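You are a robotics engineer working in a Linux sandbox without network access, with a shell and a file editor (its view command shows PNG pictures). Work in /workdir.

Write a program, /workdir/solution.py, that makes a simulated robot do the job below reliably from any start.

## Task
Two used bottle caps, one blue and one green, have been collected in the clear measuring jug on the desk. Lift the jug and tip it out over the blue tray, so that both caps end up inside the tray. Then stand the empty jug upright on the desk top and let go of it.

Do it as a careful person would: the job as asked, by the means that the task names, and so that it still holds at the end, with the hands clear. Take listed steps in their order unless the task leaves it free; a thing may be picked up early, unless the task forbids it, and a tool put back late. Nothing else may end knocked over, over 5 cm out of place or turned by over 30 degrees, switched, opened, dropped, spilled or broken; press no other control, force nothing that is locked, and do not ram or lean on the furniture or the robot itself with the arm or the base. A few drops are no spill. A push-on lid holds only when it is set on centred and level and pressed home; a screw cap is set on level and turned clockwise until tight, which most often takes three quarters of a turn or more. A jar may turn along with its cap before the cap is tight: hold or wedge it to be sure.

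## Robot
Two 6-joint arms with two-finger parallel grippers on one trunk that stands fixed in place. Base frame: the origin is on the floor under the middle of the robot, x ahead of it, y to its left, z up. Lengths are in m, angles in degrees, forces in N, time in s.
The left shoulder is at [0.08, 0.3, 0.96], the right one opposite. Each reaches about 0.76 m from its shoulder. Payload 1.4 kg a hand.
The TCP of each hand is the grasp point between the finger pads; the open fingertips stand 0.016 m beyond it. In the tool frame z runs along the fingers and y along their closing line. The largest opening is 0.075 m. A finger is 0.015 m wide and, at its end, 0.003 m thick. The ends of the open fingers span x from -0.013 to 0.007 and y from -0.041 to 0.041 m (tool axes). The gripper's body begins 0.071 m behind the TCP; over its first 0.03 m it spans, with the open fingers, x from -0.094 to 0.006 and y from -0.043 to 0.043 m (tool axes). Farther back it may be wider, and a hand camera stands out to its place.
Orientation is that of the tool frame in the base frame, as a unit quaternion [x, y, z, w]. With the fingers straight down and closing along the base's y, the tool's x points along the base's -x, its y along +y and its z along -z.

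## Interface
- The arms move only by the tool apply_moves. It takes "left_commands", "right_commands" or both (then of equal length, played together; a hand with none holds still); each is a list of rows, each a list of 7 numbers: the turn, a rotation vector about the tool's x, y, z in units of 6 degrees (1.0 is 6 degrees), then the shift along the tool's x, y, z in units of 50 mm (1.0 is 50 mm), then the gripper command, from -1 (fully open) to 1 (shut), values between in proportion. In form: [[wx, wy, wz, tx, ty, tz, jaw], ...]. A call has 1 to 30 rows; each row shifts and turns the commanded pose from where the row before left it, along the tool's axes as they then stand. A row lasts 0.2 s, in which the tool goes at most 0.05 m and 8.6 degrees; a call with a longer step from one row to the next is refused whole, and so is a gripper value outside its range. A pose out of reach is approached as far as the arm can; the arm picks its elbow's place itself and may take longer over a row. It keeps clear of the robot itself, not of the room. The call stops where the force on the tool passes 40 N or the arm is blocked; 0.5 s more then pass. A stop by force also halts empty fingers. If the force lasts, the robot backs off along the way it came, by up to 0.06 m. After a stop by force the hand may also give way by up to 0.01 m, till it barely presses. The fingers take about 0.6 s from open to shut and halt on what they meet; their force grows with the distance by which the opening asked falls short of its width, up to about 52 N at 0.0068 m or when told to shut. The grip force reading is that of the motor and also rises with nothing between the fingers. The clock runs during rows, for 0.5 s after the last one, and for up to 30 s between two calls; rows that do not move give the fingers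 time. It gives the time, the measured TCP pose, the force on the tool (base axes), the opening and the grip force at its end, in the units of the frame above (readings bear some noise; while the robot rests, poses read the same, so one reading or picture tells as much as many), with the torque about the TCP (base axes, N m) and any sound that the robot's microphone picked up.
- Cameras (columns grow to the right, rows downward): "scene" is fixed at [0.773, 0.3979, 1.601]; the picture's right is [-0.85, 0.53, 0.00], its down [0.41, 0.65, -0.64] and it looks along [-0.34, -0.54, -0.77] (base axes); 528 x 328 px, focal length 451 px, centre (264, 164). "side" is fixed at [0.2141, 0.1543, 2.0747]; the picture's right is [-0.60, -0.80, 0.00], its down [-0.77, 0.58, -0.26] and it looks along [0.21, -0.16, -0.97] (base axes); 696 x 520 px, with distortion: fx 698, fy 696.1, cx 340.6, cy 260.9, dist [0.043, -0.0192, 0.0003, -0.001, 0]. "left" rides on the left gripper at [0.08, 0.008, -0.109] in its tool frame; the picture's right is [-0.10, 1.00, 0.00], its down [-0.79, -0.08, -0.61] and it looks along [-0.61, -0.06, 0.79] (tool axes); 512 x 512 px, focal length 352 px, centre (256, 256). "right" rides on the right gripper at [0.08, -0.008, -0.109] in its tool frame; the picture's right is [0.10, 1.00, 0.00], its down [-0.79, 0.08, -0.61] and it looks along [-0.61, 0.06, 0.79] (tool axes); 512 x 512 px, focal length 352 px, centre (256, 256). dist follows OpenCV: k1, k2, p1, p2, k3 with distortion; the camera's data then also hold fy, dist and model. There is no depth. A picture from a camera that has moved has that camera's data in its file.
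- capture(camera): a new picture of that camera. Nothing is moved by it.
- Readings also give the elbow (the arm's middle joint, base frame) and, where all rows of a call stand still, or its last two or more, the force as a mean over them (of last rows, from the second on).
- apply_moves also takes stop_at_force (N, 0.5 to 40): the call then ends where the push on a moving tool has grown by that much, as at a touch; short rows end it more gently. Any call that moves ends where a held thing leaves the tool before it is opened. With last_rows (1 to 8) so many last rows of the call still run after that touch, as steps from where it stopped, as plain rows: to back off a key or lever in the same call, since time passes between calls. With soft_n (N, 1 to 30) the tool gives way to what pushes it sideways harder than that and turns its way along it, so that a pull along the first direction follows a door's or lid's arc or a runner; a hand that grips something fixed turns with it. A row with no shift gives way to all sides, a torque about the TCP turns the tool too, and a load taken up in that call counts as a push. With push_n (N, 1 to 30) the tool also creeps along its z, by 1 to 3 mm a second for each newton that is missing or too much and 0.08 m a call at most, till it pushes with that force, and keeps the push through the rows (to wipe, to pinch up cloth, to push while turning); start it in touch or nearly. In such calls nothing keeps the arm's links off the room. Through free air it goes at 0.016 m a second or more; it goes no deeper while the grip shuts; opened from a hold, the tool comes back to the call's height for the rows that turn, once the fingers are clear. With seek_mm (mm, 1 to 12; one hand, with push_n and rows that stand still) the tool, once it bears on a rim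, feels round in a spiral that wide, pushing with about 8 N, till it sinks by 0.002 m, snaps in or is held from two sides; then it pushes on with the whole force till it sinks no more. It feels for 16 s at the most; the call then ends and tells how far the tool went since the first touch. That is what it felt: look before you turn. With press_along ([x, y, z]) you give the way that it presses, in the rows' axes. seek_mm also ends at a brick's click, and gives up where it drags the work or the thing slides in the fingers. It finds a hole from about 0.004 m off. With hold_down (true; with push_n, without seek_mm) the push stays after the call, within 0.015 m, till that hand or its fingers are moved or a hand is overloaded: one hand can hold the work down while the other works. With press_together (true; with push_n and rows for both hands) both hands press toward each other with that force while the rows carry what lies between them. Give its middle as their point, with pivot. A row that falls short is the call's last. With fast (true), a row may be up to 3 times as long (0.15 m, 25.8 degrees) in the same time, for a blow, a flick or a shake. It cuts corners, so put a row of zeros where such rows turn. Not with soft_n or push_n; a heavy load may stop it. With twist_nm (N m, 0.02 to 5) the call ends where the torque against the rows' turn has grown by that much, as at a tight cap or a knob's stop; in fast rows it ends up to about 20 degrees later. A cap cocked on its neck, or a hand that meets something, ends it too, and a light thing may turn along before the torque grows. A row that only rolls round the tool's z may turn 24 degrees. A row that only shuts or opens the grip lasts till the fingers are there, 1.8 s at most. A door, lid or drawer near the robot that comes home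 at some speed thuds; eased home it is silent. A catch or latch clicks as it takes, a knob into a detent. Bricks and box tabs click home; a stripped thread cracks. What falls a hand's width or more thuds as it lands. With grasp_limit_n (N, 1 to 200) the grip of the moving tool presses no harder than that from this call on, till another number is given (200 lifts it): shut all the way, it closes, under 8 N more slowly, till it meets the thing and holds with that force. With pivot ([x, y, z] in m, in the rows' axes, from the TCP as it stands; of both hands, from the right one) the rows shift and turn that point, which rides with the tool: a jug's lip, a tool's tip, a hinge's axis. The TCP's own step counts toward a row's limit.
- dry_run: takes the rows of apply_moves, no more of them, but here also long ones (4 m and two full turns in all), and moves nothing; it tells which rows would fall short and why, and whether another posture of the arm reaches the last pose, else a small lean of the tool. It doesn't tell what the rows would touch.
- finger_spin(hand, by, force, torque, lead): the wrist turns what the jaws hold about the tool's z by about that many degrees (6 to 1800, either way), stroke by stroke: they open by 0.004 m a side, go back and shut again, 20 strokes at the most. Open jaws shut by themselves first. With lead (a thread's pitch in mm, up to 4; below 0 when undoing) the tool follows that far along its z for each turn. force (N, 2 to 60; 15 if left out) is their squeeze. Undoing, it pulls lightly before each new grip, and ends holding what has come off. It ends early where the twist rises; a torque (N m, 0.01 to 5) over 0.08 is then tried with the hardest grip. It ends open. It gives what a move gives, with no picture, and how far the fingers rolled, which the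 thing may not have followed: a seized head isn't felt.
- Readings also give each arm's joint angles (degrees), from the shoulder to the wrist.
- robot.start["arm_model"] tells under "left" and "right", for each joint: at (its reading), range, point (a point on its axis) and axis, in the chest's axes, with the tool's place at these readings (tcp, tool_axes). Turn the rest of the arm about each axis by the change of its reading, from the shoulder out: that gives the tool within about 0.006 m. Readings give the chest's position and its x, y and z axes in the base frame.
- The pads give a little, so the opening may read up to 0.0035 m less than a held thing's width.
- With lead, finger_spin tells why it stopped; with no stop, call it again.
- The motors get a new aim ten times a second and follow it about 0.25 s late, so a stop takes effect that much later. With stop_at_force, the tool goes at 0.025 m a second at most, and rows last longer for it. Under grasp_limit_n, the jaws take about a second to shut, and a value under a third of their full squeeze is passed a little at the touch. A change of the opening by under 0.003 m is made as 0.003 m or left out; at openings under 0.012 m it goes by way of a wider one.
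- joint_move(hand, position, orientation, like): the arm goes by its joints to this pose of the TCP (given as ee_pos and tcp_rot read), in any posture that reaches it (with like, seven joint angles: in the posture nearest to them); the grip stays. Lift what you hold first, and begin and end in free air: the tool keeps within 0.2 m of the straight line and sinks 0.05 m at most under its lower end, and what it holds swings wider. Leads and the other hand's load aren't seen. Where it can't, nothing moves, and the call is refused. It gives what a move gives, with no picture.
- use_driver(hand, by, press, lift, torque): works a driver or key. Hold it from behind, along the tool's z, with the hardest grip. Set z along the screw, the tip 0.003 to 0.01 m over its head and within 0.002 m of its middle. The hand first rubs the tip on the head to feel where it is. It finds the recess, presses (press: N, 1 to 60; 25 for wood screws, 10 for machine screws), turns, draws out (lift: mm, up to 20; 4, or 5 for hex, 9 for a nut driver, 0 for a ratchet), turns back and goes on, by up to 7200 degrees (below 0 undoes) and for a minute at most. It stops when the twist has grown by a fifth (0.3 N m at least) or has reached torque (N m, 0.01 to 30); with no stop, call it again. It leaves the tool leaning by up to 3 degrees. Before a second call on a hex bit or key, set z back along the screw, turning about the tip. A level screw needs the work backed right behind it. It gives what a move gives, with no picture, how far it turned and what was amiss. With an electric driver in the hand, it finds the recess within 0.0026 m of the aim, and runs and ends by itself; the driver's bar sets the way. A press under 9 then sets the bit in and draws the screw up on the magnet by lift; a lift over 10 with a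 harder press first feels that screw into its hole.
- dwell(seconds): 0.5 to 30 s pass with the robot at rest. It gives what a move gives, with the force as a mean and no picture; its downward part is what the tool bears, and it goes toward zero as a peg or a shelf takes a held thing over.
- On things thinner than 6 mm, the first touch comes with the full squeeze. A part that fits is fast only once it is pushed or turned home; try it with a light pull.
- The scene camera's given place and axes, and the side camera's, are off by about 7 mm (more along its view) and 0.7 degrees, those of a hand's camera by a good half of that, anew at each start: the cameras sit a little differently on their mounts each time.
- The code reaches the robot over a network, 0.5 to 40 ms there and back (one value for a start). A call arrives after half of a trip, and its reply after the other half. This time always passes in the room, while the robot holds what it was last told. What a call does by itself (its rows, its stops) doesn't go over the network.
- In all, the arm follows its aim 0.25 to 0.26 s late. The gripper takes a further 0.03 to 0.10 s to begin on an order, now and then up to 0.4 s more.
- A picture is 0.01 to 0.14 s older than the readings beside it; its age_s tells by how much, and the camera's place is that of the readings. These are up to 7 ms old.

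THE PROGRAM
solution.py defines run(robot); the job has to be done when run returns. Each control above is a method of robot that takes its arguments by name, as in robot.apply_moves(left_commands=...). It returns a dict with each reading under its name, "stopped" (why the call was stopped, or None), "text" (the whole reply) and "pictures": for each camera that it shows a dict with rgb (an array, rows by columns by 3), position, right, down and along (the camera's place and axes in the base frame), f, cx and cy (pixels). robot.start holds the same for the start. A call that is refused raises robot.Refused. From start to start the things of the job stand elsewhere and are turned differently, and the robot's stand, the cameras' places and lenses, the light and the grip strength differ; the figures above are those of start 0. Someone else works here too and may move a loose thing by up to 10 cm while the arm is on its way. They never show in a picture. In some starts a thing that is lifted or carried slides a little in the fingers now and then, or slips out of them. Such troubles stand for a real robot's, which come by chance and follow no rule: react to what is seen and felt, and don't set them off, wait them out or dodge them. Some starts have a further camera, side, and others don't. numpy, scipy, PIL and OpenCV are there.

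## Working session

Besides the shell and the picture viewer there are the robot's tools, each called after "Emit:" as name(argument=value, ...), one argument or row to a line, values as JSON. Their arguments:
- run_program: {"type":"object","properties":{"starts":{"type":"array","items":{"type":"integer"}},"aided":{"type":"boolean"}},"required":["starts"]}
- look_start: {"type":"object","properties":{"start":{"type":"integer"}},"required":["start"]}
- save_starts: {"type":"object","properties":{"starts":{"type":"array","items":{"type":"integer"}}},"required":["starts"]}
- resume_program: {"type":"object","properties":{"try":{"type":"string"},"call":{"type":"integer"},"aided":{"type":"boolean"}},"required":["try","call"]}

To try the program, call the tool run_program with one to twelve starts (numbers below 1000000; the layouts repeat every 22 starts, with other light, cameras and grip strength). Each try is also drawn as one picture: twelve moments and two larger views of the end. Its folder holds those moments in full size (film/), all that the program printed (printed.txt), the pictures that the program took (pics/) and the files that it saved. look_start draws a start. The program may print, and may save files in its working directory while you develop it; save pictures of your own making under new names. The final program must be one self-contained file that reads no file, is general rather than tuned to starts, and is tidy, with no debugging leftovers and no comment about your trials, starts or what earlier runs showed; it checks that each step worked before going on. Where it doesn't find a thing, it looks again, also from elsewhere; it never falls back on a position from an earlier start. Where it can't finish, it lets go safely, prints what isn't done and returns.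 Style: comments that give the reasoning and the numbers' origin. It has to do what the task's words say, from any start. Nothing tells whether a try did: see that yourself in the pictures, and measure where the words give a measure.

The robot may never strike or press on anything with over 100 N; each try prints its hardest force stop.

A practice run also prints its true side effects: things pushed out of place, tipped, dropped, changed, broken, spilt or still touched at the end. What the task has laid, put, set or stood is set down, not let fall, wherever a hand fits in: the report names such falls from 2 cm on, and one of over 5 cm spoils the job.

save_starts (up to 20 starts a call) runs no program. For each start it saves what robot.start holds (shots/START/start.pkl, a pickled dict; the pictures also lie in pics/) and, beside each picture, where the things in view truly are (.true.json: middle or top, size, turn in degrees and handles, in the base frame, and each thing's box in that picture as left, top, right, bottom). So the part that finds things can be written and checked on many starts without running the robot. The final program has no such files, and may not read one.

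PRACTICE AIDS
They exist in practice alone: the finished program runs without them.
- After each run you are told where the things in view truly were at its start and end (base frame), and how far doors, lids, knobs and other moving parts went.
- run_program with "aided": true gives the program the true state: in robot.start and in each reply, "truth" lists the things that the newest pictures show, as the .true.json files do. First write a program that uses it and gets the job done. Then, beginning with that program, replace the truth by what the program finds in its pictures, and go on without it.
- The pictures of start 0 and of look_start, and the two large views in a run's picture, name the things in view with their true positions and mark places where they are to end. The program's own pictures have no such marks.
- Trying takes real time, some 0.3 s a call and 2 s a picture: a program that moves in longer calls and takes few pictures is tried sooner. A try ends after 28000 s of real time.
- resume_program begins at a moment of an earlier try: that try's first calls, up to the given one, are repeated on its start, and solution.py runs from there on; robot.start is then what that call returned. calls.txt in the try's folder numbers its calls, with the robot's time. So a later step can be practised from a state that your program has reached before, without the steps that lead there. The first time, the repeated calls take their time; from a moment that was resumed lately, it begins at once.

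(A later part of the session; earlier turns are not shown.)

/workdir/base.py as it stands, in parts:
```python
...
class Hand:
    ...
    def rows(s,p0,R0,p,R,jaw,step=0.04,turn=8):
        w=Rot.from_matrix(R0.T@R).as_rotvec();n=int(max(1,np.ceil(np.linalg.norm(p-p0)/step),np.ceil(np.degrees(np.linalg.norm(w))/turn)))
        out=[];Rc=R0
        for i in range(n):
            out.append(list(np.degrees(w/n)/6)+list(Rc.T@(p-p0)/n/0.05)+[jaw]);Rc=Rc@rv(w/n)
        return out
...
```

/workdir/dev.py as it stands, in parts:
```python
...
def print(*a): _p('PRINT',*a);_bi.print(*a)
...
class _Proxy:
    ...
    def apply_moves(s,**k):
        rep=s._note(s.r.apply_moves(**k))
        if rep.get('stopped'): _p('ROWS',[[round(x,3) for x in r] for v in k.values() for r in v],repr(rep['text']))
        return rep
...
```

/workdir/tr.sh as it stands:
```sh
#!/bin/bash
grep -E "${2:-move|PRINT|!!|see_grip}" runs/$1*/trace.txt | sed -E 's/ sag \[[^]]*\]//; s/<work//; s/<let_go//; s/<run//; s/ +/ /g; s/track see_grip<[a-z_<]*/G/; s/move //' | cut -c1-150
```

```bash
cd /workdir && grep -E "move carry|PRINT|!!|see_grip|ROWS" runs/035_start104/trace.txt | sed -E 's/<work//; s/<let_go//; s/<run//; s/ +/ /g; s/track see_grip<[a-z_<]*/G/; s/move //' | cut -c1-220; grep -l "blocked" runs/*/trace.txt
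```

```text
 29.3 G q0.81 [705.6 -46.7 804.7] h-87 l7.9 TCP [ 73.1 -2.9 134.7] yaw83 pit0 roll100 w12.3
 35.6 #22 carry<take r [ 692.1 -129.6 965.7] err [ 0.3 -0.6 -24.2] [ 3.4 -0.6 -2.7] sag [-0. -1.1 -0.5 -1.5 0.1 0.7] m14 w12.3 F50.1
 37.0 #23 carry<take r [ 683.6 -138.1 1015.6] err [ 0.5 0.5 -1. ] [0.4 0.1 0.1] sag [-0.1 -1.1 -0.4 -1.8 0.2 0.5] m26 w14.2 F50.5
 37.0 G q0.62 [ 728.7 -203.3 877.5] h-94 l57.0 TCP [ 78.2 -15.1 137. ] yaw82 pit12 roll132 w14.2
 37.0 PRINT Setback: the jug no longer sits square in the fingers.
 42.8 #25 carry<set_down r [ 667.9 -142.8 1050.3] err [-1.4 0.5 1.7] [-0. 0.4 0. ] sag [-0. -0.8 -0.6 -1.9 -0.2 0.5] m36 w14.1 F49.7
 42.8 G q0.57 [ 675.7 -179.6 900.4] h-92 l44.8 TCP [ 80.6 -11.8 133.5] yaw79 pit5 roll129 w14.1
 48.5 #27 carry<set_down r [ 674.6 -145.5 1016.5] err [-0.8 0.2 -3.6] [ 0.6 -0.2 -0.5] sag [-0.1 -0.7 -0.9 -2.2 -0.1 0.6] m12 w13.0 F49.8
 48.5 G q0.72 [ 690. -118.6 859.2] h-87 l24.0 TCP [ 85.3 -8.8 131.3] yaw74 pit6 roll130 w13.0
 54.3 #29 carry<set_down r [ 680.6 -147.9 987. ] err [ 1.4 -0.2 -3.3] [-0.5 -0.3 -3.8] sag [-0. -0.9 -0.8 -1.8 0.1 1. ] m-2 w12.8 F50.0
 54.3 G q0.74 [702.6 -96.4 837.2] h-91 l14.4 TCP [ 85. -8.7 131.3] yaw74 pit6 roll130 w12.8
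 56.6 #31 carry<land<set_down r [ 683.8 -144.7 956.5] err [0.7 1.6 5.4] [-0.7 0.3 -2.9] sag [-0. -0.9 -0.8 -1.8 0.1 1. ] m-2 w12.8 F50.2
 57.6 #32 carry<land<set_down r [ 683.8 -144.7 948.5] err [ 1.6 -0.7 9.8] [-1.4 0.7 -1.8] sag [-0.2 -0.2 -0.3 0.4 0.5 -0.1] m-2 w12.8 F50.2
 58.5 #33 carry<land<set_down r [ 683.8 -144.7 940.5] err [ 0.4 0.6 15.9] [-1.8 0.8 -1.3] sag [-0.2 -0.2 -0.3 0.4 0.5 -0.1] m-2 w12.8 F50.1
 92.1 G q0.81 [708.7 -90.3 803.2] h-86 l7.8 TCP [ 73.3 -2.1 134.7] yaw82 pit-0 roll100 w12.5
 97.5 #60 carry<take r [ 697.3 -172.2 964.5] err [ -0.3 0.4 -23.9] [ 3.6 -0.9 -2. ] sag [-0. -0.9 -0.5 -1.5 -0.1 0.7] m14 w12.5 F50.6
 98.9 #61 carry<take r [ 688. -180.4 1014.4] err [ 0.2 -1. -1. ] [ 0.6 -0.1 -0.1] sag [-0. -0.8 -0.6 -2. 0.1 0.6] m24 w11.8 F50.5
 98.9 G q0.74 [ 697.8 -159.1 861.8] h-88 l20.9 TCP [ 73.9 -2.1 134.6] yaw80 pit-2 roll98 w11.8
 105.7 !! [] stopped in row 5 (right hand): the arm was blocked; the commanded pose is now the measured one
 105.7 #63 carry<take r [ 684.6 -183.9 1045.4] err [ 0.6 -0.1 -14.5] [ 2.2 1.8 -0.2] sag [0. 0. 0. 0. 0. 0.] m22 w11.8 F50.0
 105.7 PRINT Setback: a stopped in row 5 (right hand): the arm was blocked.
 107.0 #64 carry<set_down r [ 658.2 -232.2 1045.4] err [ 0.7 -1.7 -11.9] [ 1.3 0.9 -0.2] sag [ 0.1 -0.7 -0.2 -0.6 0.1 0. ] m18 w11.4 F49.9
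 107.0 G q0.77 [ 670.6 -282.5 888.5] h-89 l47.7 TCP [ 74.2 -2.7 134.1] yaw77 pit-3 roll96 w11.4
 113.2 #66 carry<set_down r [ 661.1 -229.9 1014.2] err [0.5 2.4 0.2] [-0.3 0.2 -0.7] sag [-0. -0.8 -0. -0.5 0.1 0.8] m11 w11.2 F50.3
 113.2 G q0.72 [ 680.8 -212.2 863.1] h-90 l24.0 TCP [ 73.4 -2.8 134.6] yaw77 pit-3 roll96 w11.2
 116.1 #68 carry<set_down r [ 668.5 -222. 944.1] err [ 2.1 1. -0.8] [ 0.1 0.1 -0.4] sag [-0.1 -0.9 0.3 -0.9 0. 1.2] m8 w11.2 F50.0
 116.1 G q0.81 [ 683.8 -136.6 816.4] h-87 l8.0 TCP [ 72.8 -2.6 134.5] yaw77 pit-3 roll96 w11.2
 118.6 #70 carry<land<set_down r [ 670.4 -220.1 929.3] err [2.6 1.1 1.2] [-0. 0. 0.2] sag [-0.1 -0.9 0.3 -0.9 0. 1.2] m7 w11.2 F50.2
 119.7 #71 carry<land<set_down r [ 670.4 -220.1 921.3] err [ 3.4 -0.1 7. ] [-1.2 0.2 0.2] sag [-0. -0.2 -0.3 0.6 -0.1 0.1] m6 w11.2 F50.5
 150.3 G q0.81 [ 690.1 -140. 801. ] h-87 l7.9 TCP [ 71.8 -1.1 134.7] yaw84 pit0 roll100 w12.6
 156.3 #96 carry<take r [ 677.6 -218.7 964.2] err [ -1.7 1.1 -22.8] [ 3.4 -0.5 -1.2] sag [-0.1 -1.3 1. -0. 0.1 0.2] m15 w12.6 F49.6
 157.9 #97 carry<take r [ 667.5 -224.9 1013.6] err [-2.8 -1.8 -4.8] [ 0.9 0.2 -0.4] sag [-0.1 -1. 0.3 -0.2 0. 0.3] m21 w11.8 F50.5
 157.9 G q0.73 [ 674.9 -207.6 857.6] h-87 l21.7 TCP [ 72.3 -1.9 134.5] yaw81 pit-1 roll97 w11.8
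 165.2 !! [] stopped in row 5 (right hand): the arm was blocked; the commanded pose is now the measured one
 165.2 #99 carry<take r [ 663.1 -228. 1043.9] err [ -1.3 -1.2 -13.8] [ 1.9 2. -0.1] sag [0. 0. 0. 0. 0. 0.] m19 w11.7 F49.9
 165.2 PRINT Setback: a stopped in row 5 (right hand): the arm was blocked.
 166.2 #100 carry<set_down r [ 665.1 -234.1 1043.9] err [ -0.3 1.8 -11.7] [ 1.1 1.1 -0.4] sag [-0.3 -0.3 -0.5 -0.5 0.4 0.1] m19 w11.7 F50.2
 166.2 G q0.72 [ 682.1 -291.1 891.9] h-95 l51.5 TCP [ 72.8 -1.8 134.7] yaw81 pit-1 roll96 w11.7
 169.1 #102 carry<set_down r [ 668.8 -232. 1013.9] err [ 1.7 -0.3 -2.3] [ 0.3 0. -0.7] sag [-0.3 -0.4 -0.3 -1. 0.4 0.7] m17 w11.7 F49.8
 169.1 G q0.73 [ 688.9 -222.3 860.3] h-91 l25.5 TCP [ 72.2 -1.8 134.6] yaw81 pit-1 roll97 w11.7
 171.9 #104 carry<set_down r [ 677.1 -226.2 943.9] err [3.7 0.4 0.5] [-0.2 0.2 -0.4] sag [-0.2 -0.7 0.5 -1.4 0.1 1.2] m11 w11.7 F50.1
 171.9 G q0.73 [ 694.9 -146.5 815.5] h-87 l7.7 TCP [ 71.4 -1.6 134.2] yaw81 pit-1 roll97 w11.7
 174.6 #106 carry<land<set_down r [ 679.1 -224.4 928.7] err [ 1.3 -0.2 1.8] [-0.1 0.1 0.1] sag [-0.2 -0.7 0.5 -1.4 0.1 1.2] m9 w11.7 F50.1
 175.7 #107 carry<land<set_down r [ 679.1 -224.4 920.7] err [1.4 0.8 7.7] [-0.8 0.2 -0. ] sag [-0.1 -0.4 1.3 1.3 0.3 -0.1] m8 w11.7 F50.3
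 206.5 G q0.79 [ 695. -149.9 800.3] h-85 l7.5 TCP [ 73. -2. 135.] yaw82 pit0 roll100 w12.5
 212.7 #132 carry<take r [ 682.4 -228.6 964. ] err [ -1.2 1. -22.5] [ 3.5 -0.5 -1.4] sag [-0.1 -0.9 1.1 -0.7 -0.3 0.4] m15 w12.5 F49.9
 214.2 #133 carry<take r [ 672.6 -234.4 1013.9] err [-2.8 -1.7 -4.4] [ 0.8 -0.2 -0.2] sag [-0.1 -0.7 0.4 -0.6 0.1 0.5] m20 w13.4 F49.9
 214.2 G q0.62 [ 691.2 -237.3 856.1] h-87 l31.8 TCP [ 76.6 -2.2 134.6] yaw79 pit4 roll106 w13.4
 220.9 !! [] stopped in row 4 (right hand): the arm was blocked; the commanded pose is now the measured one
 220.9 #135 carry<take r [ 668.7 -239. 1046.9] err [ -1.4 -1.1 -14.5] [ 2.2 1.5 -0.6] sag [0. 0. 0. 0. 0. 0.] m22 w12.6 F49.9
 220.9 PRINT Setback: a stopped in row 4 (right hand): the arm was blocked.
 222.2 #136 carry<set_down r [ 666.5 -290. 1046.9] err [ 1.3 -0.2 -8.5] [ 1.1 0.7 -0.1] sag [ 0. -0.5 0. -0.9 0. -0. ] m22 w12.6 F49.4
 222.2 G q0.68 [ 684.6 -334.9 889.3] h-86 l48.0 TCP [ 79.7 -0.5 134.7] yaw75 pit5 roll102 w12.6
 228.4 #138 carry<set_down r [ 671.9 -291.6 1016.6] err [-1.1 -1.9 -4. ] [ 0.4 0.1 -0.3] sag [ 0.1 -0.6 -0.2 -0.8 -0.2 0.1] m22 w12.6 F49.7
 228.4 G q0.62 [ 683.1 -270.8 860.1] h-89 l21.3 TCP [ 75.3 -3.4 135. ] yaw74 pit2 roll99 w12.6
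 234.5 #140 carry<set_down r [ 677.3 -283. 943.6] err [1.7 3.4 1.9] [-0.4 0.3 -0.4] sag [-0. -0.7 0.1 -0.7 -0.1 0.7] m15 w12.6 F49.8
 234.5 G q0.64 [ 693.8 -197.2 815.7] h-86 l7.7 TCP [ 74.7 -3.6 135.2] yaw74 pit2 roll99 w12.6
 237.2 #142 carry<land<set_down r [ 678.7 -281.5 928.9] err [ 2.5 -0.9 7.9] [-1.1 -0. 0.5] sag [-0. -0.7 0.1 -0.7 -0.1 0.7] m14 w12.6 F50.1
 238.7 #143 carry<land<set_down r [ 678.7 -281.5 920.9] err [ 0.1 0.9 13.2] [-2.3 0.5 1. ] sag [-0.1 -0.1 1.4 1. -0. -0.1] m13 w12.5 F50.1
 266.7 G q0.73 [ 697.4 -207.4 799.8] h-88 l7.1 TCP [ 74.4 -2.7 134.1] yaw81 pit-0 roll100 w12.2
 272.4 #166 carry<take r [ 681.4 -284.1 962.8] err [ -0.6 -0. -21.9] [ 3.5 -0.8 -1.1] sag [-0.2 -1. 1.2 -0.8 -0. 0.3] m15 w12.2 F50.1
 273.9 #167 carry<take r [ 671. -289.2 1013.4] err [-3.3 -1.6 -4.2] [ 0.7 -0.1 0. ] sag [-0.1 -0.8 0.5 -0.7 0.1 0.1] m17 w13.9 F49.9
 273.9 G q0.70 [ 698.7 -361.2 872.5] h-92 l59.5 TCP [ 81.4 -11. 133.6] yaw78 pit9 roll134 w13.9
 273.9 PRINT Setback: the jug no longer sits square in the fingers.
 279.2 #169 carry<set_down r [ 658.3 -295.7 1048.9] err [-3.5 0.6 -0.1] [-0.1 0.1 0.2] sag [-0.1 -0.6 -0.1 0. -0. 0.1] m22 w13.8 F49.9
 279.2 G q0.64 [ 689.5 -355. 907.4] h-99 l53.1 TCP [ 78.4 -13.3 135.9] yaw79 pit10 roll134 w13.8
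 285.3 #171 carry<set_down r [ 660.1 -292.2 1015.4] err [ 0.3 0.6 -6.2] [ 0.7 -0.1 -0.6] sag [-0.1 -0.8 -0.2 -0.1 -0.1 0.5] m7 w12.2 F49.8
 285.3 G q0.63 [ 680.9 -274.2 855.2] h-89 l26.0 TCP [ 82.5 -14.7 132. ] yaw76 pit8 roll136 w12.2
 291.2 #173 carry<set_down r [ 660.5 -296.9 1000.1] err [ 1.1 0.7 -2.3] [ 0.3 -0. -2. ] sag [-0.1 -0.8 -0.1 -0.4 -0.2 0.6] m-1 w12.2 F49.8
 291.2 G q0.62 [ 696.8 -268.6 847.4] h-92 l22.2 TCP [ 80.7 -17.7 133.4] yaw76 pit9 roll136 w12.2
 297.0 #175 carry<land<set_down r [ 661.8 -292.8 964.2] err [2.7 0.8 3. ] [-0.3 -0. -1.7] sag [-0.1 -0.8 -0.1 -0.4 -0.2 0.6] m-1 w12.2 F50.2
 297.9 #176 carry<land<set_down r [ 661.8 -292.8 956.2] err [-0.6 -1.6 7.6] [-1.6 0.6 -1. ] sag [-0.2 -0.3 1.5 1.1 -0. -0.3] m-1 w12.2 F50.2
 299.0 #177 carry<land<set_down r [ 661.8 -292.8 948.2] err [-0.1 0.5 14.4] [-2.3 1.3 -0.7] sag [-0.2 -0.3 1.5 1.1 -0. -0.3] m-1 w12.2 F49.7
 334.3 G q0.84 [ 687.6 -262. 791.3] h-75 l6.1 TCP [ 73.4 -2.8 135.1] yaw82 pit0 roll100 w12.3
 340.0 #204 carry<take r [ 688.3 -334.5 960.7] err [ -1.7 -0.4 -18.9] [ 2.8 -0.8 -0.4] sag [-0.3 -0.9 1.1 0.2 0.3 0. ] m16 w12.3 F49.5
 341.5 #205 carry<take r [ 679.4 -336.7 1011.1] err [-2.2 -0.6 -5.2] [0.8 0.2 0.5] sag [-0.2 -0.8 0.6 0.1 0.2 -0.2] m24 w11.5 F50.1
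 341.5 G q0.69 [ 683. -324.3 853.1] h-76 l24.7 TCP [ 73.7 -3.1 134.5] yaw80 pit-2 roll98 w11.5
 347.5 #207 carry<take r [ 676.1 -338.1 1041.6] err [-0.8 -2.8 -3.7] [0.8 0.2 0.6] sag [-0.1 -0.8 0.2 -0.1 0.4 -0.6] m20 w11.5 F50.0
 347.5 G q0.76 [ 706.3 -400.2 899.6] h-84 l54.2 TCP [ 74.7 -3.6 134.2] yaw80 pit-3 roll97 w11.5
 351.7 #209 carry<pour r [ 563.4 -16.8 1012.4] err [-3.4 1.6 -3.1] [-0.3 0.7 -1.2] sag [-0.2 -0.7 -0.3 0. 0.1 0.4] m20 w11.0 F50.4
 351.7 G q0.69 [610.8 -57.9 871.1] h-35 l54.8 TCP [ 74.7 -3.6 133.9] yaw78 pit-3 roll96 w11.0
 360.9 #214 carry<pour r [ 563.7 -17. 1012.2] err [-0.5 -0.8 2.2] [-0.4 0.2 -0.2] sag [-0.1 -0.4 -0.3 -0. -0.2 0.5] m16 w10.7 F49.9
 364.1 #215 carry<set_down r [ 681.1 -341.2 1042. ] err [ 0.3 -2.3 -0.7] [ 0.2 -0.4 1.4] sag [ 0. -0.6 -0.2 0.4 -0.1 -0.7] m17 w10.7 F50.0
 364.1 G q0.76 [ 712.7 -397.1 901.4] h-81 l52.2 TCP [ 74.1 -3.8 133.9] yaw76 pit-3 roll94 w10.7
 366.9 #217 carry<set_down r [ 684. -339.9 1010.2] err [ 1.6 1.7 -1.7] [ 0.2 0.3 -0.6] sag [-0.1 -0.7 0.1 -0.2 -0.2 0. ] m15 w10.7 F50.3
 366.9 G q0.73 [ 704. -331.8 856.9] h-79 l28.5 TCP [ 73.3 -4.1 134.1] yaw76 pit-3 roll94 w10.7
 370.4 #219 carry<set_down r [ 690.8 -336.9 939.5] err [2.9 0.9 1.5] [-0.4 -0.2 -0.4] sag [-0.2 -0.8 0.5 -0.4 0.1 0.4] m13 w10.7 F50.1
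 370.4 G q0.80 [ 695.5 -261.9 807.6] h-77 l6.4 TCP [ 72.8 -4. 134.1] yaw76 pit-3 roll94 w10.7
 373.2 #221 carry<land<set_down r [ 692.4 -336. 924.6] err [ 2.4 -1.3 4.8] [-0.7 0. 0.1] sag [-0.2 -0.8 0.5 -0.4 0.1 0.4] m12 w10.7 F50.2
 374.5 #222 carry<land<set_down r [ 692.4 -336. 916.6] err [ 1.6 -0.3 9. ] [-1.1 0.1 -0. ] sag [-0.3 -0.4 1.6 1.3 0.2 -1. ] m11 w10.7 F50.0
 376.0 #223 carry<land<set_down r [ 692.4 -336. 908.6] err [ 1.7 0.3 16.5] [-2.3 0.2 -0.2] sag [-0.3 -0.4 1.6 1.3 0.2 -1. ] m10 w10.7 F49.7
 393.1 PRINT Done: both caps are in the tray and the empty jug stands on the desk.
runs/023_start55/trace.txt
runs/035_start104/trace.txt
```

```bash
cd /workdir && grep -B3 -A2 "blocked" runs/023_start55/trace.txt | cut -c1-220; sed -n 60,66p runs/035_start104/calls.txt; cp solution.py sol_dev_backup.py; cat > solution.py <<'EOF'
import numpy as np
from scipy.spatial.transform import Rotation as R
def run(robot):
    r=robot.start
    def go(name,dz,roll,n):
        nonlocal r
        p0=np.array(r['right_ee_pos']);t0=r['t'];M=R.from_quat(r['right_tcp_rot']).as_matrix();rows=[]
        for k in range(n):
            rows.append([0,0,roll/6,*map(float,M.T@np.array([0,0,dz[k] if isinstance(dz,list) else dz])/50),1]);M=M@R.from_euler('z',roll,degrees=True).as_matrix()
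        r=robot.apply_moves(right_commands=rows)
        print(name,np.round((np.array(r['right_ee_pos'])-p0)*1000,1),round(r['t']-t0,2),r['stopped'],r['right_wrist_force'],r['right_grip_width'])
    go('tilt',[10,8,6,4],-7,4)
    go('up2',2,0,8)
    go('roll',0,2,4)
    go('zero',0,0,4)
    go('up1',1,0,8)
    go('up.5roll',.5,-3,8)
    go('dn',-5,0,6)
    go('up4',4,0,8)
    go('up1roll',1,4,4)
    print(r['text'][:1500])
EOF
```

```text
  60.7    track see_grip<set_down<let_go q0.66 [ 754.4 -194.1  834.1] h-75 l58.3 TCP [ 89.8 -14.6 128.7] yaw81 pit12 roll151 w11.6
  66.8 #40 move land<set_down<let_go r [746.5  13.6 945.3] err [-3.9 -3.6 -1.7] [ 3.1 -0.  -1.4] sag [ 0.2  2.1 -3.8 -5.4 -0.8  0.8] m6 w11.6 F49.9
  76.6 #42 move land<set_down<let_go r [ 742.7 -146.2  872.6] err [-0.1  6.7 54.6] [-7.4  2.3  3.2] sag [ 0.2  2.1 -3.8 -5.4 -0.8  0.8] m20 w11.6 F50.2
  80.9    !! [] stopped in row 16 (right hand): the arm was blocked; the commanded pose is now the measured one
  80.9 #43 move land<set_down<let_go r [ 742.7 -146.2  864.6] err [-3.5  5.7 64.2] [-6.1  2.7  2.7] sag [0. 0. 0. 0. 0. 0.] m20 w11.6 F49.9
  80.9 PRINT Setback: the arm was stopped: stopped in row 16 (right hand): the arm was blocked; the commanded pose is now the measured one.
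  82.3 #44 move carry<set_down<let_go r [ 742.7 -146.2  993.3] err [ -2.6  -0.9 -26.4] [ 3.6 -0.6 -2. ] sag [ 0.  -0.8 -0.8 -1.8  0.   0.3] m20 w11.6 F49.7
  82.3    track see_grip<set_down<let_go q0.63 [ 737.5 -202.9  819.8] h-68 l56.0 TCP [ 89.8 -14.2 128.5] yaw80 pit11 roll151 w11.6
--
  98.8 #48 move land<set_down<let_go r [ 743.1 -146.3  872.3] err [ 2.9 10.7 54.6] [-7.4  2.6  3.8] sag [ 0.1 -0.7 -0.7 -2.9 -0.1  0.5] m20 w11.6 F50.3
 102.6 #49 move land<set_down<let_go r [ 743.1 -146.3  864.3] err [ 4.1  8.1 61.1] [-8.5  2.3  4.4] sag [-0.  -0.1 -0.3 -0.1  0.1  0.4] m20 w11.6 F49.7
 102.6    track see_grip<set_down<let_go q0.62 [ 778.5 -180.7  777.2] h-86 l52.6 TCP [ 89.9 -13.7 128.4] yaw80 pit11 roll151 w11.6
 123.0    !! [] stopped in row 12 (right hand): the arm was blocked; the commanded pose is now the measured one
 123.0 #53 move land<set_down<let_go r [ 743.6 -146.4  872.1] err [ 1.9 16.7 56. ] [-7.9  3.7  4.3] sag [0. 0. 0. 0. 0. 0.] m20 w11.6 F50.4
 123.0 PRINT Setback: the arm was stopped: stopped in row 12 (right hand): the arm was blocked; the commanded pose is now the measured one.
 124.6 #54 move carry<set_down<let_go r [ 743.6 -146.4  992.9] err [ -2.1  -3.  -24.4] [ 3.7 -0.9 -2. ] sag [ 0.1 -0.5 -0.7 -2.3  0.1  0.3] m20 w11.6 F50.0
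 124.6    track see_grip<set_down<let_go q0.62 [ 738.  -205.1  821.9] h-68 l56.2 TCP [ 89.9 -13.6 127.8] yaw80 pit11 roll151 w11.6
 130.9 #56 move land<set_down<let_go r [747.4  12.4 944.8] err [ 0.1 -0.1 -4.3] [ 0.8 -0.1 -0.5] sag [ 0.1 -0.6 -0.6 -2.8  0.1  0.3] m5 w11.6 F49.9
 140.8 #58 move land<set_down<let_go r [ 743.6 -146.4  871.5] err [ 2.1 10.5 54.6] [-8.3  2.7  3.8] sag [ 0.1 -0.6 -0.6 -2.8  0.1  0.3] m20 w11.6 F49.6
 145.0    !! [] stopped in row 16 (right hand): the arm was blocked; the commanded pose is now the measured one
 145.0 #59 move land<set_down<let_go r [ 743.6 -146.4  863.5] err [ 3.1  9.8 63.9] [-9.   2.7  4.7] sag [0. 0. 0. 0. 0. 0.] m20 w11.6 F50.1
 145.0 PRINT Setback: the arm was stopped: stopped in row 16 (right hand): the arm was blocked; the commanded pose is now the measured one.
 146.5 #60 move carry<set_down<let_go r [ 743.6 -146.4  992.3] err [ -2.8  -3.  -21.6] [ 3.3 -0.8 -2. ] sag [ 0.1 -0.2 -1.  -1.9  0.1  0.5] m20 w11.6 F49.7
 146.5    track see_grip<set_down<let_go q0.63 [ 742.  -206.9  823.5] h-69 l56.5 TCP [ 89.7 -14.9 129.3] yaw81 pit12 roll152 w11.6
--
 163.2 #64 move land<set_down<let_go r [ 742.4 -146.1  873.1] err [-2.2 10.5 53.3] [-8.1  2.7  3.9] sag [ 0.2 -0.8  0.8 -3.7  0.1  0.4] m20 w11.6 F50.2
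 166.9 #65 move land<set_down<let_go r [ 742.4 -146.1  865.1] err [ 3.8  7.8 60.1] [-8.5  2.1  4.5] sag [-0.  -0.1 -0.3 -0.1  0.1  0.4] m20 w11.4 F50.4
 166.9    track see_grip<set_down<let_go q0.62 [ 782.3 -182.5  777.8] h-87 l53.1 TCP [ 89.2 -15.  129.7] yaw81 pit12 roll152 w11.4
 187.6    !! [] stopped in row 12 (right hand): the arm was blocked; the commanded pose is now the measured one
 187.6 #69 move land<set_down<let_go r [ 742.3 -145.6  873.5] err [ 1.6 13.3 54.6] [-7.5  3.2  4.3] sag [0. 0. 0. 0. 0. 0.] m20 w11.6 F49.9
 187.6 PRINT Setback: the arm was stopped: stopped in row 12 (right hand): the arm was blocked; the commanded pose is now the measured one.
 189.0 #70 move carry<set_down<let_go r [ 742.3 -145.6  994.2] err [ -0.7  -0.9 -26.8] [ 3.4 -0.7 -2. ] sag [-0.  -1.3 -0.2 -1.8  0.1  0.4] m20 w11.6 F50.1
 189.0    track see_grip<set_down<let_go q0.62 [ 742.3 -203.7  820.5] h-69 l56.5 TCP [ 89.8 -14.2 128.8] yaw81 pit12 roll152 w11.6
--
 204.5 #74 move land<set_down<let_go r [ 743.  -146.2  872.6] err [-0.4  9.6 54.3] [-7.5  2.2  3.7] sag [ 0.1 -1.4  0.3 -3.  -0.   0.5] m20 w11.4 F50.4
 208.2 #75 move land<set_down<let_go r [ 743.  -146.2  864.6] err [ 4.6  6.3 60.7] [-8.3  1.9  4.3] sag [-0.  -0.1 -0.3 -0.1  0.1  0.4] m20 w11.4 F49.8
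 208.2    track see_grip<set_down<let_go q0.62 [ 778.4 -183.3  777.1] h-86 l52.9 TCP [ 90.1 -13.5 128.4] yaw81 pit11 roll151 w11.4
 227.9    !! [] stopped in row 12 (right hand): the arm was blocked; the commanded pose is now the measured one
 227.9 #79 move land<set_down<let_go r [ 743.8 -146.6  872.2] err [ 0.7 16.4 55.8] [-7.8  3.5  4.4] sag [0. 0. 0. 0. 0. 0.] m20 w11.4 F50.2
 227.9 PRINT Setback: the arm was stopped: stopped in row 12 (right hand): the arm was blocked; the commanded pose is now the measured one.
 229.2 #80 move carry<set_down<let_go r [ 743.8 -146.6  992.9] err [ -1.8  -2.1 -25.6] [ 3.5 -1.1 -1.9] sag [-0.  -0.9 -0.6 -2.   0.3  0.3] m20 w11.4 F50.1
 229.2    track see_grip<set_down<let_go q0.63 [ 740.2 -205.6  820.4] h-69 l56.5 TCP [ 90.  -14.3 128.5] yaw81 pit12 roll152 w11.4
--
 244.3 #84 move land<set_down<let_go r [ 743.  -146.4  872.3] err [-1.2 11.4 54.5] [-7.7  2.8  3.8] sag [ 0.1 -1.2  1.  -3.7  0.3  0.2] m20 w11.4 F49.3
 248.0 #85 move land<set_down<let_go r [ 743.  -146.4  864.3] err [ 3.   7.5 60.8] [-8.4  2.1  4.5] sag [-0.  -0.1 -0.3 -0.1  0.1  0.4] m20 w11.4 F49.7
 248.0    track see_grip<set_down<let_go q0.63 [ 775.7 -181.1  776.7] h-86 l52.5 TCP [ 90.2 -13.2 127.9] yaw80 pit11 roll151 w11.4
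 267.2    !! [] stopped in row 12 (right hand): the arm was blocked; the commanded pose is now the measured one
 267.2 #89 move land<set_down<let_go r [ 744.  -146.7  871.7] err [ 1.3 13.7 56.4] [-7.8  3.2  4.2] sag [0. 0. 0. 0. 0. 0.] m20 w11.4 F50.3
 267.2 PRINT Setback: the arm was stopped: stopped in row 12 (right hand): the arm was blocked; the commanded pose is now the measured one.
 268.5 #90 move carry<set_down<let_go r [ 744.  -146.7  992.4] err [ -1.8  -1.6 -25.5] [ 3.7 -1.  -1.8] sag [-0.  -0.8 -0.5 -2.3  0.3  0.2] m20 w11.4 F50.1
 268.5    track see_grip<set_down<let_go q0.64 [ 739.9 -204.9  820.2] h-69 l56.4 TCP [ 90.  -14.  128.2] yaw81 pit12 roll152 w11.4
--
 283.8 #94 move land<set_down<let_go r [ 743.2 -146.5  872. ] err [ 0.1 11.2 54.4] [-7.9  2.7  3.6] sag [ 0.2 -1.  -0.1 -3.2  0.1  0.1] m20 w11.4 F50.0
 287.5 #95 move land<set_down<let_go r [ 743.2 -146.5  864. ] err [ 4.4  7.7 61. ] [-8.4  2.2  4.4] sag [-0.  -0.1 -0.3 -0.1  0.1  0.4] m20 w11.4 F50.2
 287.5    track see_grip<set_down<let_go q0.61 [ 779.  -182.5  777.1] h-86 l53.1 TCP [ 90.1 -13.5 128.4] yaw81 pit11 roll152 w11.4
 306.9    !! [] stopped in row 12 (right hand): the arm was blocked; the commanded pose is now the measured one
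 306.9 #99 move land<set_down<let_go r [ 743.7 -146.6  872.1] err [ 0.7 14.5 56.3] [-7.4  3.5  4.2] sag [0. 0. 0. 0. 0. 0.] m20 w11.4 F49.7
 306.9 PRINT Setback: the arm was stopped: stopped in row 12 (right hand): the arm was blocked; the commanded pose is now the measured one.
 308.2 #100 move carry<set_down<let_go r [ 743.7 -146.6  992.9] err [ -2.5  -1.7 -25. ] [ 3.2 -1.2 -1.9] sag [-0.1 -0.8 -0.9 -1.4  0.6  0.3] m20 w11.4 F50.1
 308.2    track see_grip<set_down<let_go q0.62 [ 739.6 -205.2  821. ] h-69 l56.7 TCP [ 90.5 -13.8 128.2] yaw81 pit12 roll152 w11.4
 313.5 #102 move land<set_down<let_go r [747.3  14.2 945.3] err [-0.5 -0.9 -4.7] [ 0.9 -0.  -0.7] sag [-0.  -0.5 -1.5 -1.8  0.3  0.3] m5 w11.4 F49.9
 323.4 #104 move land<set_down<let_go r [ 743.4 -147.   872. ] err [ 4.7 10.9 54.7] [-7.4  2.8  3.4] sag [-0.  -0.5 -1.5 -1.8  0.3  0.3] m20 w11.4 F50.0
 327.6    !! [] stopped in row 16 (right hand): the arm was blocked; the commanded pose is now the measured one
 327.6 #105 move land<set_down<let_go r [ 743.4 -147.   864. ] err [ 2.1  9.9 63.1] [-9.1  3.   4.6] sag [0. 0. 0. 0. 0. 0.] m20 w11.4 F49.9
 327.6 PRINT Not done: the arm was stopped: stopped in row 12 (right hand): the arm was blocked; the commanded pose is now the measured one; the hand could not be taken clear: the arm was stopped: stopped in row 16 (righ
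60 97.5 s apply_moves
61 98.9 s apply_moves
62 98.9 s capture
63 105.7 s apply_moves
64 107.0 s apply_moves
65 107.0 s capture
66 113.2 s apply_moves
```

Emit:
resume_program(
  try="runs/035_start104",
  call=62,
)

```text
start 104: the program ran to its end; ended at 116 s after 9 calls; force stops 0; side effects: jug tipped; jug is still touched; picture: runs/037_start104/film.png
truly, at the start (base frame, m): measuring jug middle [0.721, -0.064, 0.833], turned -90.0 degrees; plastic tray middle [0.459, 0.081, 0.782], turned -33.0 degrees; used bottle cap middle [0.74, -0.07, 0.77], turned -90.0 degrees; used bottle cap middle [0.7, -0.03, 0.771], turned -90.0 degrees; grey desk top [0.78, 0.4, 0.76], turned -90.0 degrees; desk bin pedal middle [0.749, 0.47, 0.789], turned to -0.0 degrees (shut 0.0, open 10.0); plaster flake middle [0.659, -0.012, 0.761], turned -90.0 degrees
truly, at the end (base frame, m): measuring jug middle [0.669, -0.196, 0.861], turned -62.0 degrees; plastic tray middle [0.459, 0.081, 0.782], turned -33.0 degrees; used bottle cap middle [0.664, -0.223, 0.791], turned -50.0 degrees; used bottle cap middle [0.635, -0.217, 0.796], turned -59.0 degrees; grey desk top [0.78, 0.4, 0.76], turned -90.0 degrees; plaster flake middle [0.787, -0.037, 0.761], turned 141.0 degrees; plaster flake middle [0.659, -0.012, 0.761], turned -90.0 degrees; plaster flake middle [0.732, 0.003, 0.761], turned 64.0 degrees; plaster flake middle [0.845, -0.003, 0.761], turned -142.0 degrees; hand soap bottle pump middle [1.0, -0.175, 0.918], slid to -0.0 (shut 0.0, open 0.013); lid middle [0.99, -0.07, 0.999], turned -90.0 degrees; cleaner bottle middle [0.99, -0.07, 0.884], turned -90.0 degrees; hand soap bottle middle [1.0, -0.185, 0.828], turned -90.0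 degrees
truly, parts that move: desk bin pedal turns from 0 (shut) to 10 (open) degrees: -0 at the start, -0 to -0 on the way, -0 at the end; hand soap bottle pump slides from 0 (shut) to 13 (open) mm: -0 at the start, -0 to -0 on the way, -0 at the end
tilt [-3.5 -3.6  5.2] 1.9 stopped in row 4 (right hand): the arm was blocked; the commanded pose is now the measured one [-0.2, -0.7, -0.4] 0.0118
up2 [-0.4 -0.4 -6.3] 2.1 None [0.1, -0.6, -3.9] 0.0118
roll [-0.5  1.4 -6.4] 1.8 stopped in row 4 (right hand): the arm was blocked; the commanded pose is now the measured one [0.6, -0.1, -0.2] 0.0118
zero [ 0.   0.  -0.1] 1.3 None [0.9, 0.2, -0.5] 0.0118
up1 [-0.2 -0.8 -2.1] 2.1 None [4.9, 1.3, -4.2] 0.0118
up.5roll [ -3.2  -2.6 -17.8] 2.6 stopped in row 8 (right hand): the arm was blocked; the commanded pose is now the measured one [-0.2, 0.1, -0.1] 0.0114
dn [  0.3   0.6 -28.3] 1.7 None [-0.6, -1.2, 0.3] 0.0114
up4 [-2.9 -0.9  9.4] 2.2 None [-0.1, -0.7, -4.6] 0.0114
up1roll [ 2.7  2.6 10. ] 1.3 None [7.7, 2.9, -3.8] 0.0114
t: 115.9
left_ee_pos: [0.2885, 0.4602, 1.0415]
left_tcp_rot: [-0.286, 0.909, 0.091, 0.29]
left_wrist_force: [0.1, 0.0, 0.5]
left_wrist_torque: [-0.02, 0.01, 0.02]
left_grip_width: 0.075
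left_gripper_force: 0.1
left_joint angles: [-35.1, -20.0, 0.0, 111.2, 53.5, 90.0, -0.1]
left_elbow: [0.002, 0.26, 1.2079]
right_ee_pos: [0.6804, -0.185, 0.9769]
right_tcp_rot: [0.314, 0.661, 0.244, 0.637]
right_wrist_force: [7.7, 2.9, -3.8]
right_wrist_torque: [0.0, -0.09, -0.06]
right_grip_width: 0.0114
right_gripper_force: 49.8
right_joint angles: [11.9, 38.2, 0.0, 100.2, -44.3, 106.3, 47.5]
right_elbow: [0.239, -0.2622, 1.1669]
right joints allow a turn about the tool's z of: [70.0, -160.0]
chest position: [0.0001, -0.0001, 0.9601]
chest axes: [[1.0, 0.0, 0.0], [0.0, 1.0, 0.0], [0.0, 0.0, 1.0]]
stops so far: 3
```

```bash
cd /workdir && cat > solution.py <<'EOF'
import numpy as np
from scipy.spatial.transform import Rotation as R
def run(robot):
    r=robot.start
    def go(name,dz,roll):
        nonlocal r
        p0=np.array(r['right_ee_pos']);t0=r['t'];M=R.from_quat(r['right_tcp_rot']).as_matrix();rows=[]
        for d,a in zip(dz,roll):
            rows.append([0,0,a/6,*map(float,M.T@np.array([0,0,d])/50),1]);M=M@R.from_euler('z',a,degrees=True).as_matrix()
        r=robot.apply_moves(right_commands=rows)
        print(name,np.round((np.array(r['right_ee_pos'])-p0)*1000,1),round(r['t']-t0,2),(r['stopped'] or '')[:18],r['right_grip_width'])
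    def back(total,n=4):
        go(' back',[-12]*n,[total/n]*n)
        dz=1015-1000*r['right_ee_pos'][2]
        go(' up',[(dz+25)/3]*3,[0]*3)
    go('B zero rows',[10,8,6,4,0,0],[-7,-7,-7,-7,0,0]);back(28)
    go('B1 zero row',[10,8,6,4,0],[-7,-7,-7,-7,0]);back(28)
    go('C 10s',[10,10,10,10],[-7,-7,-7,-7]);back(28)
    go('D shift last',[10,8,6,3,1],[-7,-7,-7,-7,0]);back(28)
    go('E small roll last',[10,8,6,3,1],[-7,-7,-7,-6.5,-.5]);back(28)
    go('A',[10,8,6,4],[-7,-7,-7,-7]);back(28)
EOF
```

```text
(no output)
```

Emit:
resume_program(
  try="runs/035_start104",
  call=62,
)

```text
start 104: the program ran to its end; ended at 124 s after 18 calls; force stops 0; side effects: jug is still touched; picture: runs/038_start104/film.png
truly, at the start (base frame, m): measuring jug middle [0.721, -0.064, 0.833], turned -90.0 degrees; plastic tray middle [0.459, 0.081, 0.782], turned -33.0 degrees; used bottle cap middle [0.74, -0.07, 0.77], turned -90.0 degrees; used bottle cap middle [0.7, -0.03, 0.771], turned -90.0 degrees; grey desk top [0.78, 0.4, 0.76], turned -90.0 degrees; desk bin pedal middle [0.749, 0.47, 0.789], turned to -0.0 degrees (shut 0.0, open 10.0); plaster flake middle [0.659, -0.012, 0.761], turned -90.0 degrees
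truly, at the end (base frame, m): measuring jug middle [0.67, -0.159, 0.912], turned -72.0 degrees; plastic tray middle [0.459, 0.081, 0.782], turned -33.0 degrees; used bottle cap middle [0.666, -0.147, 0.837], turned -64.0 degrees; used bottle cap middle [0.637, -0.14, 0.843], turned -73.0 degrees; grey desk top [0.78, 0.4, 0.76], turned -90.0 degrees; plaster flake middle [0.698, -0.062, 0.761], turned -14.0 degrees; plaster flake middle [0.787, -0.037, 0.761], turned 141.0 degrees; plaster flake middle [0.659, -0.012, 0.761], turned -90.0 degrees; plaster flake middle [0.732, 0.003, 0.761], turned 64.0 degrees; hand soap bottle pump middle [1.0, -0.175, 0.918], slid to -0.0 (shut 0.0, open 0.013); lid middle [0.99, -0.07, 0.999], turned -90.0 degrees; plaster flake middle [0.845, -0.003, 0.761], turned -142.0 degrees; cleaner bottle middle [0.99, -0.07, 0.884], turned -90.0 degrees; hand soap bottle middle [1.0, -0.185, 0.828], turned -90.0 degrees
truly, parts that move: desk bin pedal turns from 0 (shut) to 10 (open) degrees: -0 at the start, -0 to -0 on the way, -0 at the end; hand soap bottle pump slides from 0 (shut) to 13 (open) mm: -0 at the start, -0 to -0 on the way, -0 at the end
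B zero rows [-3.1 -4.8  5.7] 2.2 stopped in row 6 ( 0.0114
 back [  1.8   1.9 -49.1] 1.4  0.0114
 up [-3.4 -1.5 54.2] 1.1  0.0114
B1 zero row [-1.5 -3.8 25.5] 1.5  0.0114
 back [  2.7   4.6 -30.5] 1.3  0.0114
 up [-0.3 -0.7  1. ] 1.1  0.0114
C 10s [-3.3 -5.5 29.9] 1.8 stopped in row 4 ( 0.0114
 back [  1.6   1.4 -47.8] 1.4  0.0114
 up [-1.7 -1.  14.2] 1.1  0.0114
D shift last [-0.9 -1.9 29.1] 1.5  0.0114
 back [  2.4   2.8 -28.6] 1.3  0.0114
 up [-1.3 -0.9  2.1] 1.1  0.0114
E small roll last [-1.6 -4.4 29.8] 1.5  0.0114
 back [  2.9   4.3 -28.5] 1.3  0.0114
 up [ -2.2  -0.7 -14.5] 1.7 stopped in row 3 ( 0.0114
A [-1.3 -1.8 10.7] 1.3  0.0109
 back [  3.1   2.4 -31.7] 1.3  0.0099
 up [-3.2 -2.  37.6] 1.1  0.0098
```

```bash
cd /workdir && cat ed.py; grep -E "truth right|move (carry|back_out)|back_out" runs/036_start104/trace.txt | tail -14 | sed -E "s/, \('tray.*//" | cut -c1-200
```

```text
class Ed:
    def __init__(s,f): s.f=f;s.s=open(f).read()
    def rep(s,a,b):
        assert s.s.count(a)==1,(s.s.count(a),a);s.s=s.s.replace(a,b);return s
    def cut(s,a,b,new):
        i=s.s.index(a);j=s.s.index(b,i) if b else len(s.s);s.s=s.s[:i]+new+s.s[j:];return s
    def save(s): open(s.f,'w').write(s.s)
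 102.9 #68 move carry<pour<work r [ 531.1  -44.4 1011.9] err [-0.9  0.   2.5] [-0.3 -0.   0. ] sag [-0.  -0.6 -0.8 -2.   0.1  0.3] m13 w12.5 F50.2
 105.6 #69 move carry<set_down<let_go r [ 608.9 -228.6 1043. ] err [-0.6 -0.  -1.3] [ 0.2  0.1 -0.2] sag [-0.1 -0.6 -1.  -2.   0.2  0.4] m16 w11.8 F50.2
 105.6    truth right [(' jug', [0.626, -0.236, 0.925], -102.0, 52)
 112.0 #71 move carry<set_down<let_go r [ 613.  -224.7 1012.2] err [ 0.7 -0.4  0.9] [-0.1 -0.1 -0.2] sag [-0.  -0.6 -0.9 -2.1  0.2  0.6] m4 w11.8 F49.9
 112.0    truth right [(' jug', [0.652, -0.201, 0.898], -108.0, 27)
 115.0 #73 move carry<set_down<let_go r [ 622.8 -217.3  941.6] err [ 2.   1.9 -3.9] [ 0.7  0.2 -1.2] sag [-0.1 -0.6 -0.7 -1.8 -0.   1.1] m1 w11.8 F49.7
 115.0    truth right [(' jug', [0.672, -0.159, 0.842], -107.0, 2)
 117.5 #75 move carry<land<set_down r [ 624.7 -215.   927.1] err [ 2.6  0.1 -0.2] [ 0.6 -0.1  0.1] sag [-0.1 -0.6 -0.7 -1.8 -0.   1.1] m-0 w11.8 F50.1
 118.4 #76 move carry<land<set_down r [ 624.7 -215.   919.1] err [2.  0.  5.4] [-0.3  0.3  0.4] sag [-0.2  0.1 -0.3 -0.1  0.2 -0. ] m-1 w11.8 F50.6
 119.7    truth right [(' jug', [0.677, -0.157, 0.832], -108.0, 0)
 119.7    track back_out<let_go<work q0.61 [ 667.9 -134.3  801.6] h-106 l9.1 d [-0.2 -0.5  0.2] [0.2 1.1 0.9] TCP [ 73.9  -3.3 130.5] yaw79 pit-3 roll98 w40.8 
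 122.2 #79 move back_out<let_go<work r [ 593.9 -208.6  921.9] err [  3.2  -1.7 -14.9] [ 2.8 -0.7 -2.9] sag [ 0.2  0.1 -0.2  0.2 -0.   0.2] m-3 w40.8 F0.1
 124.3 #80 move back_out<let_go<work r [ 502.  -164.2  984.2] err [-0.5  2.1 -0.1] [ 0.1  0.1 -0.1] sag [ 0.   0.1 -0.1  0.1  0.1  0.2] m5 w40.8 F0.1
 127.0    truth right [(' jug', [0.676, -0.16, 0.832], -114.0, 0)
```

```bash
cd /workdir && grep -E "truth right|move |back_out" runs/036_start104/trace.txt | sed -n 24,62p | sed -E "s/, \('tray.*//; s/ sag \[[^]]*\]//; s/ +/ /g" | cut -c1-170
```

```text
 39.9 #27 move carry<set_down<let_go r [ 621.7 -210.9 1015.4] err [-1.6 2.2 -1.4] [ 0.3 0.5 -0.4] m13 w11.4 F49.8
 39.9 truth right [(' jug', [0.649, -0.181, 0.896], -88.0, 27)
 42.5 #29 move carry<set_down<let_go r [ 628.8 -204. 945.2] err [-0.8 -0.1 -1.4] [ 0. 0.1 -0.6] m5 w10.7 F50.0
 42.5 truth right [(' jug', [0.655, -0.141, 0.848], -86.0, 4)
 47.5 #31 move carry<land<set_down r [ 630.3 -201.3 930.2] err [ 1.7 0.6 -0.1] [0.5 0.1 0.1] m1 w10.7 F50.2
 48.6 #32 move carry<land<set_down r [ 630.3 -201.3 922.2] err [0.8 1. 4.9] [-1. 0.2 0.5] m-0 w10.7 F50.2
 49.3 #33 move carry<land<set_down r [ 630.3 -201.3 914.2] err [ 3.2 -0.9 11.6] [-1.3 -0. 0.5] m-1 w10.7 F50.1
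 50.6 truth right [(' jug', [0.668, -0.136, 0.833], -90.0, 0)
 50.6 track back_out<let_go<work q0.70 [ 653.1 -116.6 801. ] h-89 l8.6 d [-0.1 -0.9 -0. ] [-1.5 2.8 1.6] TCP [ 76.4 -4.2 119.6] yaw77 pit-1 roll95 w40.8 
 53.4 #36 move back_out<let_go<work r [ 600.9 -204. 923.9] err [ 4. -1.1 -9.5] [ 2.8 -1.2 -1. ] m-5 w40.8 F0.7
 55.5 #37 move back_out<let_go<work r [ 498.5 -185.5 983. ] err [-0.6 0.5 -5.8] [ 1.6 -0.2 0.4] m18 w40.6 F0.1
 58.0 #40 move travel<look_at<survey r [ 546.7 -149. 981. ] err [-1.4 0.5 -6.3] [ 1. -0.2 -0.1] m23 w74.7 F0.0
 58.0 truth right [(' jug', [0.669, -0.143, 0.832], -108.0, 0)
 62.4 #42 move take<work<run r [ 530.7 -133.7 984.3] err [-1. 0.4 -2.1] [ 0.4 0.1 -0.1] m2 w74.7 F0.0
 62.4 truth right [(' jug', [0.669, -0.143, 0.832], -108.0, 0)
 65.3 #44 move take<work<run r [ 575.7 -170. 937.9] err [-1.5 -1.5 -1.1] [ 0.1 -0.1 -0. ] m9 w40.6 F0.0
 65.3 truth right [(' jug', [0.669, -0.143, 0.832], -108.0, 0)
 67.8 #46 move take<work<run r [ 594.4 -195. 928.9] err [ 0.2 -0.1 0.2] [-0.1 -0.1 -0.1] m1 w40.6 F0.0
 67.8 truth right [(' jug', [0.669, -0.143, 0.832], -108.0, 0)
 69.9 #48 move take<work<run r [ 588.4 -193.9 925.7] err [ 1.8 0.8 -10.7] [ 1.8 -0.7 -1.7] m-1 w40.6 F0.2
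 69.9 truth right [(' jug', [0.669, -0.143, 0.832], -108.0, 0)
 72.1 #50 move take<work<run r [ 587.2 -193.6 925.8] err [ 0.8 -1.5 -11.9] [ 1.9 -0.6 -2.4] m-2 w40.6 F0.1
 72.1 truth right [(' jug', [0.669, -0.143, 0.832], -108.0, 0)
 74.8 #52 move take<work<run r [ 604.3 -201.8 929.5] err [ 0.3 1.2 -1. ] [0.2 0.1 0.2] m1 w40.6 F0.1
 74.8 truth right [(' jug', [0.669, -0.143, 0.832], -108.0, 0)
 77.7 #54 move take<work<run r [ 621.6 -207.5 928.2] err [-0.3 0.4 2.2] [-0.1 0.1 0.2] m4 w40.6 F0.1
 77.7 truth right [(' jug', [0.669, -0.144, 0.832], -107.0, 0)
 80.5 truth right [(' jug', [0.668, -0.147, 0.833], -106.0, 1)
 86.2 #58 move carry<take<work r [ 621.8 -203.6 962.4] err [ -0.1 -0.9 -19.4] [ 2.3 -0.5 -3.5] m9 w12.5 F49.8
 87.5 #59 move carry<take<work r [ 610.4 -211.6 1011.9] err [-0.6 -0.8 -1.1] [ 0.7 0.1 -0.3] m12 w12.5 F49.8
 87.5 truth right [(' jug', [0.644, -0.186, 0.894], -107.0, 28)
 90.2 #61 move carry<take<work r [ 606.9 -215.1 1042.5] err [-0.1 0.3 -0.9] [ 0.2 -0. 0.1] m16 w12.5 F50.6
 90.2 truth right [(' jug', [0.628, -0.23, 0.923], -107.0, 55)
 94.0 #63 move carry<pour<work r [ 530.4 -43.3 1011.7] err [-0.6 1. -3.8] [0.1 0.4 0.4] m13 w12.5 F49.9
 94.0 truth right [(' jug', [0.564, -0.058, 0.889], -52.0, 57)
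 102.9 #68 move carry<pour<work r [ 531.1 -44.4 1011.9] err [-0.9 0. 2.5] [-0.3 -0. 0. ] m13 w12.5 F50.2
 105.6 #69 move carry<set_down<let_go r [ 608.9 -228.6 1043. ] err [-0.6 -0. -1.3] [ 0.2 0.1 -0.2] m16 w11.8 F50.2
 105.6 truth right [(' jug', [0.626, -0.236, 0.925], -102.0, 52)
 112.0 #71 move carry<set_down<let_go r [ 613. -224.7 1012.2] err [ 0.7 -0.4 0.9] [-0.1 -0.1 -0.2] m4 w11.8 F49.9
```

```bash
cd /workdir && for d in runs/031* runs/032* runs/035* runs/036*; do echo -n "${d:5} "; grep -E "track back_out" $d/trace.txt | sed -E 's/.*TCP \[ *([-0-9.]+) +([-0-9.]+) +([-0-9.]+) *\].*/\1,\2,\3/' | tr '\n' ' '; grep -E "move back_out" $d/trace.txt | sed -E 's/.* (m-?[0-9]+) .*/\1/' | tr '\n' ' '; echo; done
```

```text
031_start100 75.1,-3.4,133.3 m17 m18 
031_start89 72.6,-5.5,133.2 m21 m19 
031_start90 74.6,-6.2,137.5 72.8,-8.1,133.3 m17 m20 m21 m21 
031_start91 75.3,-2.3,134.7 m17 m20 
031_start92 75.4,-4.1,134.4 m14 m21 
031_start93 75.9,-4.1,133.7 m13 m22 
031_start94 72.7,-5.2,134.6 m18 m19 
031_start95 76.,-0.3,131.4 m14 m14 
031_start96 75.3,-3.1,133.1 m7 m25 
031_start97 74.4,-4.8,130.3 m20 m17 
031_start98 75.8,-3.1,134.2 m19 m15 
031_start99 73.1,-1.5,128.1 m20 m20 
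032_start112 74.,-3.3,133.2 m21 m16 
032_start134 73.5,-9.7,135.1 m21 m18 
032_start156 72.4,-9.2,131.3 m21 m17 
032_start178 74.9,-3.2,132.1 m22 m18 
032_start200 72.6,-7.7,128.9 m21 m16 
032_start222 80.7,-11.9,137.2 79.9,-5.6,136.5 82.,-11.6,137.4 74.7,-5.9,134. m22 m23 m20 m30 m22 m40 m22 m34 
032_start244 75.1,-3.3,132.5 m21 m17 
032_start266 71.2,-5.9,131.3 m21 m16 
035_start101 74.7,-5.8,134.1 m13 m19 
035_start102 74.8,-2.7,134.5 m15 m17 
035_start103 75.7,-3.4,134.5 74.8,-5.7,135.2 m20 m26 m19 m28 
035_start104 74.9,-4.8,132. 75.1,-8.2,134. 72.,-2.,129.9 72.8,-3.6,136. 81.,-13.,134. 72.4,-4.3,124.8 m9 m18 m4 m25 m4 m23 m3 m24 m8 m33 m11 m42 
035_start105 75.1,-4.2,134.4 m18 m20 
035_start106 75.6,-2.7,132.5 m16 m18 
035_start107 78.6,-4.8,137.7 76.7,-6.6,133.8 m17 m16 m13 m19 
035_start108 80.7,-13.4,130.5 m16 m20 
035_start109 72.,-11.6,132.9 m20 m19 
035_start110 75.1,-2.,135.1 m17 m18 
035_start111 75.,-2.5,134.9 m21 m20 
035_start310 71.8,-17.9,141.1 m22 m25 
036_start104 76.4,-4.2,119.6 73.9,-3.3,130.5 m-5 m18 m-3 m5 
036_start109 73.9,-3.,133.8 71.7,-6.3,131.7 m20 m21 m20 m23 
036_start95 76.,-4.4,119. 72.4,-5.2,134.5 m14 m4 m17 m37 
```

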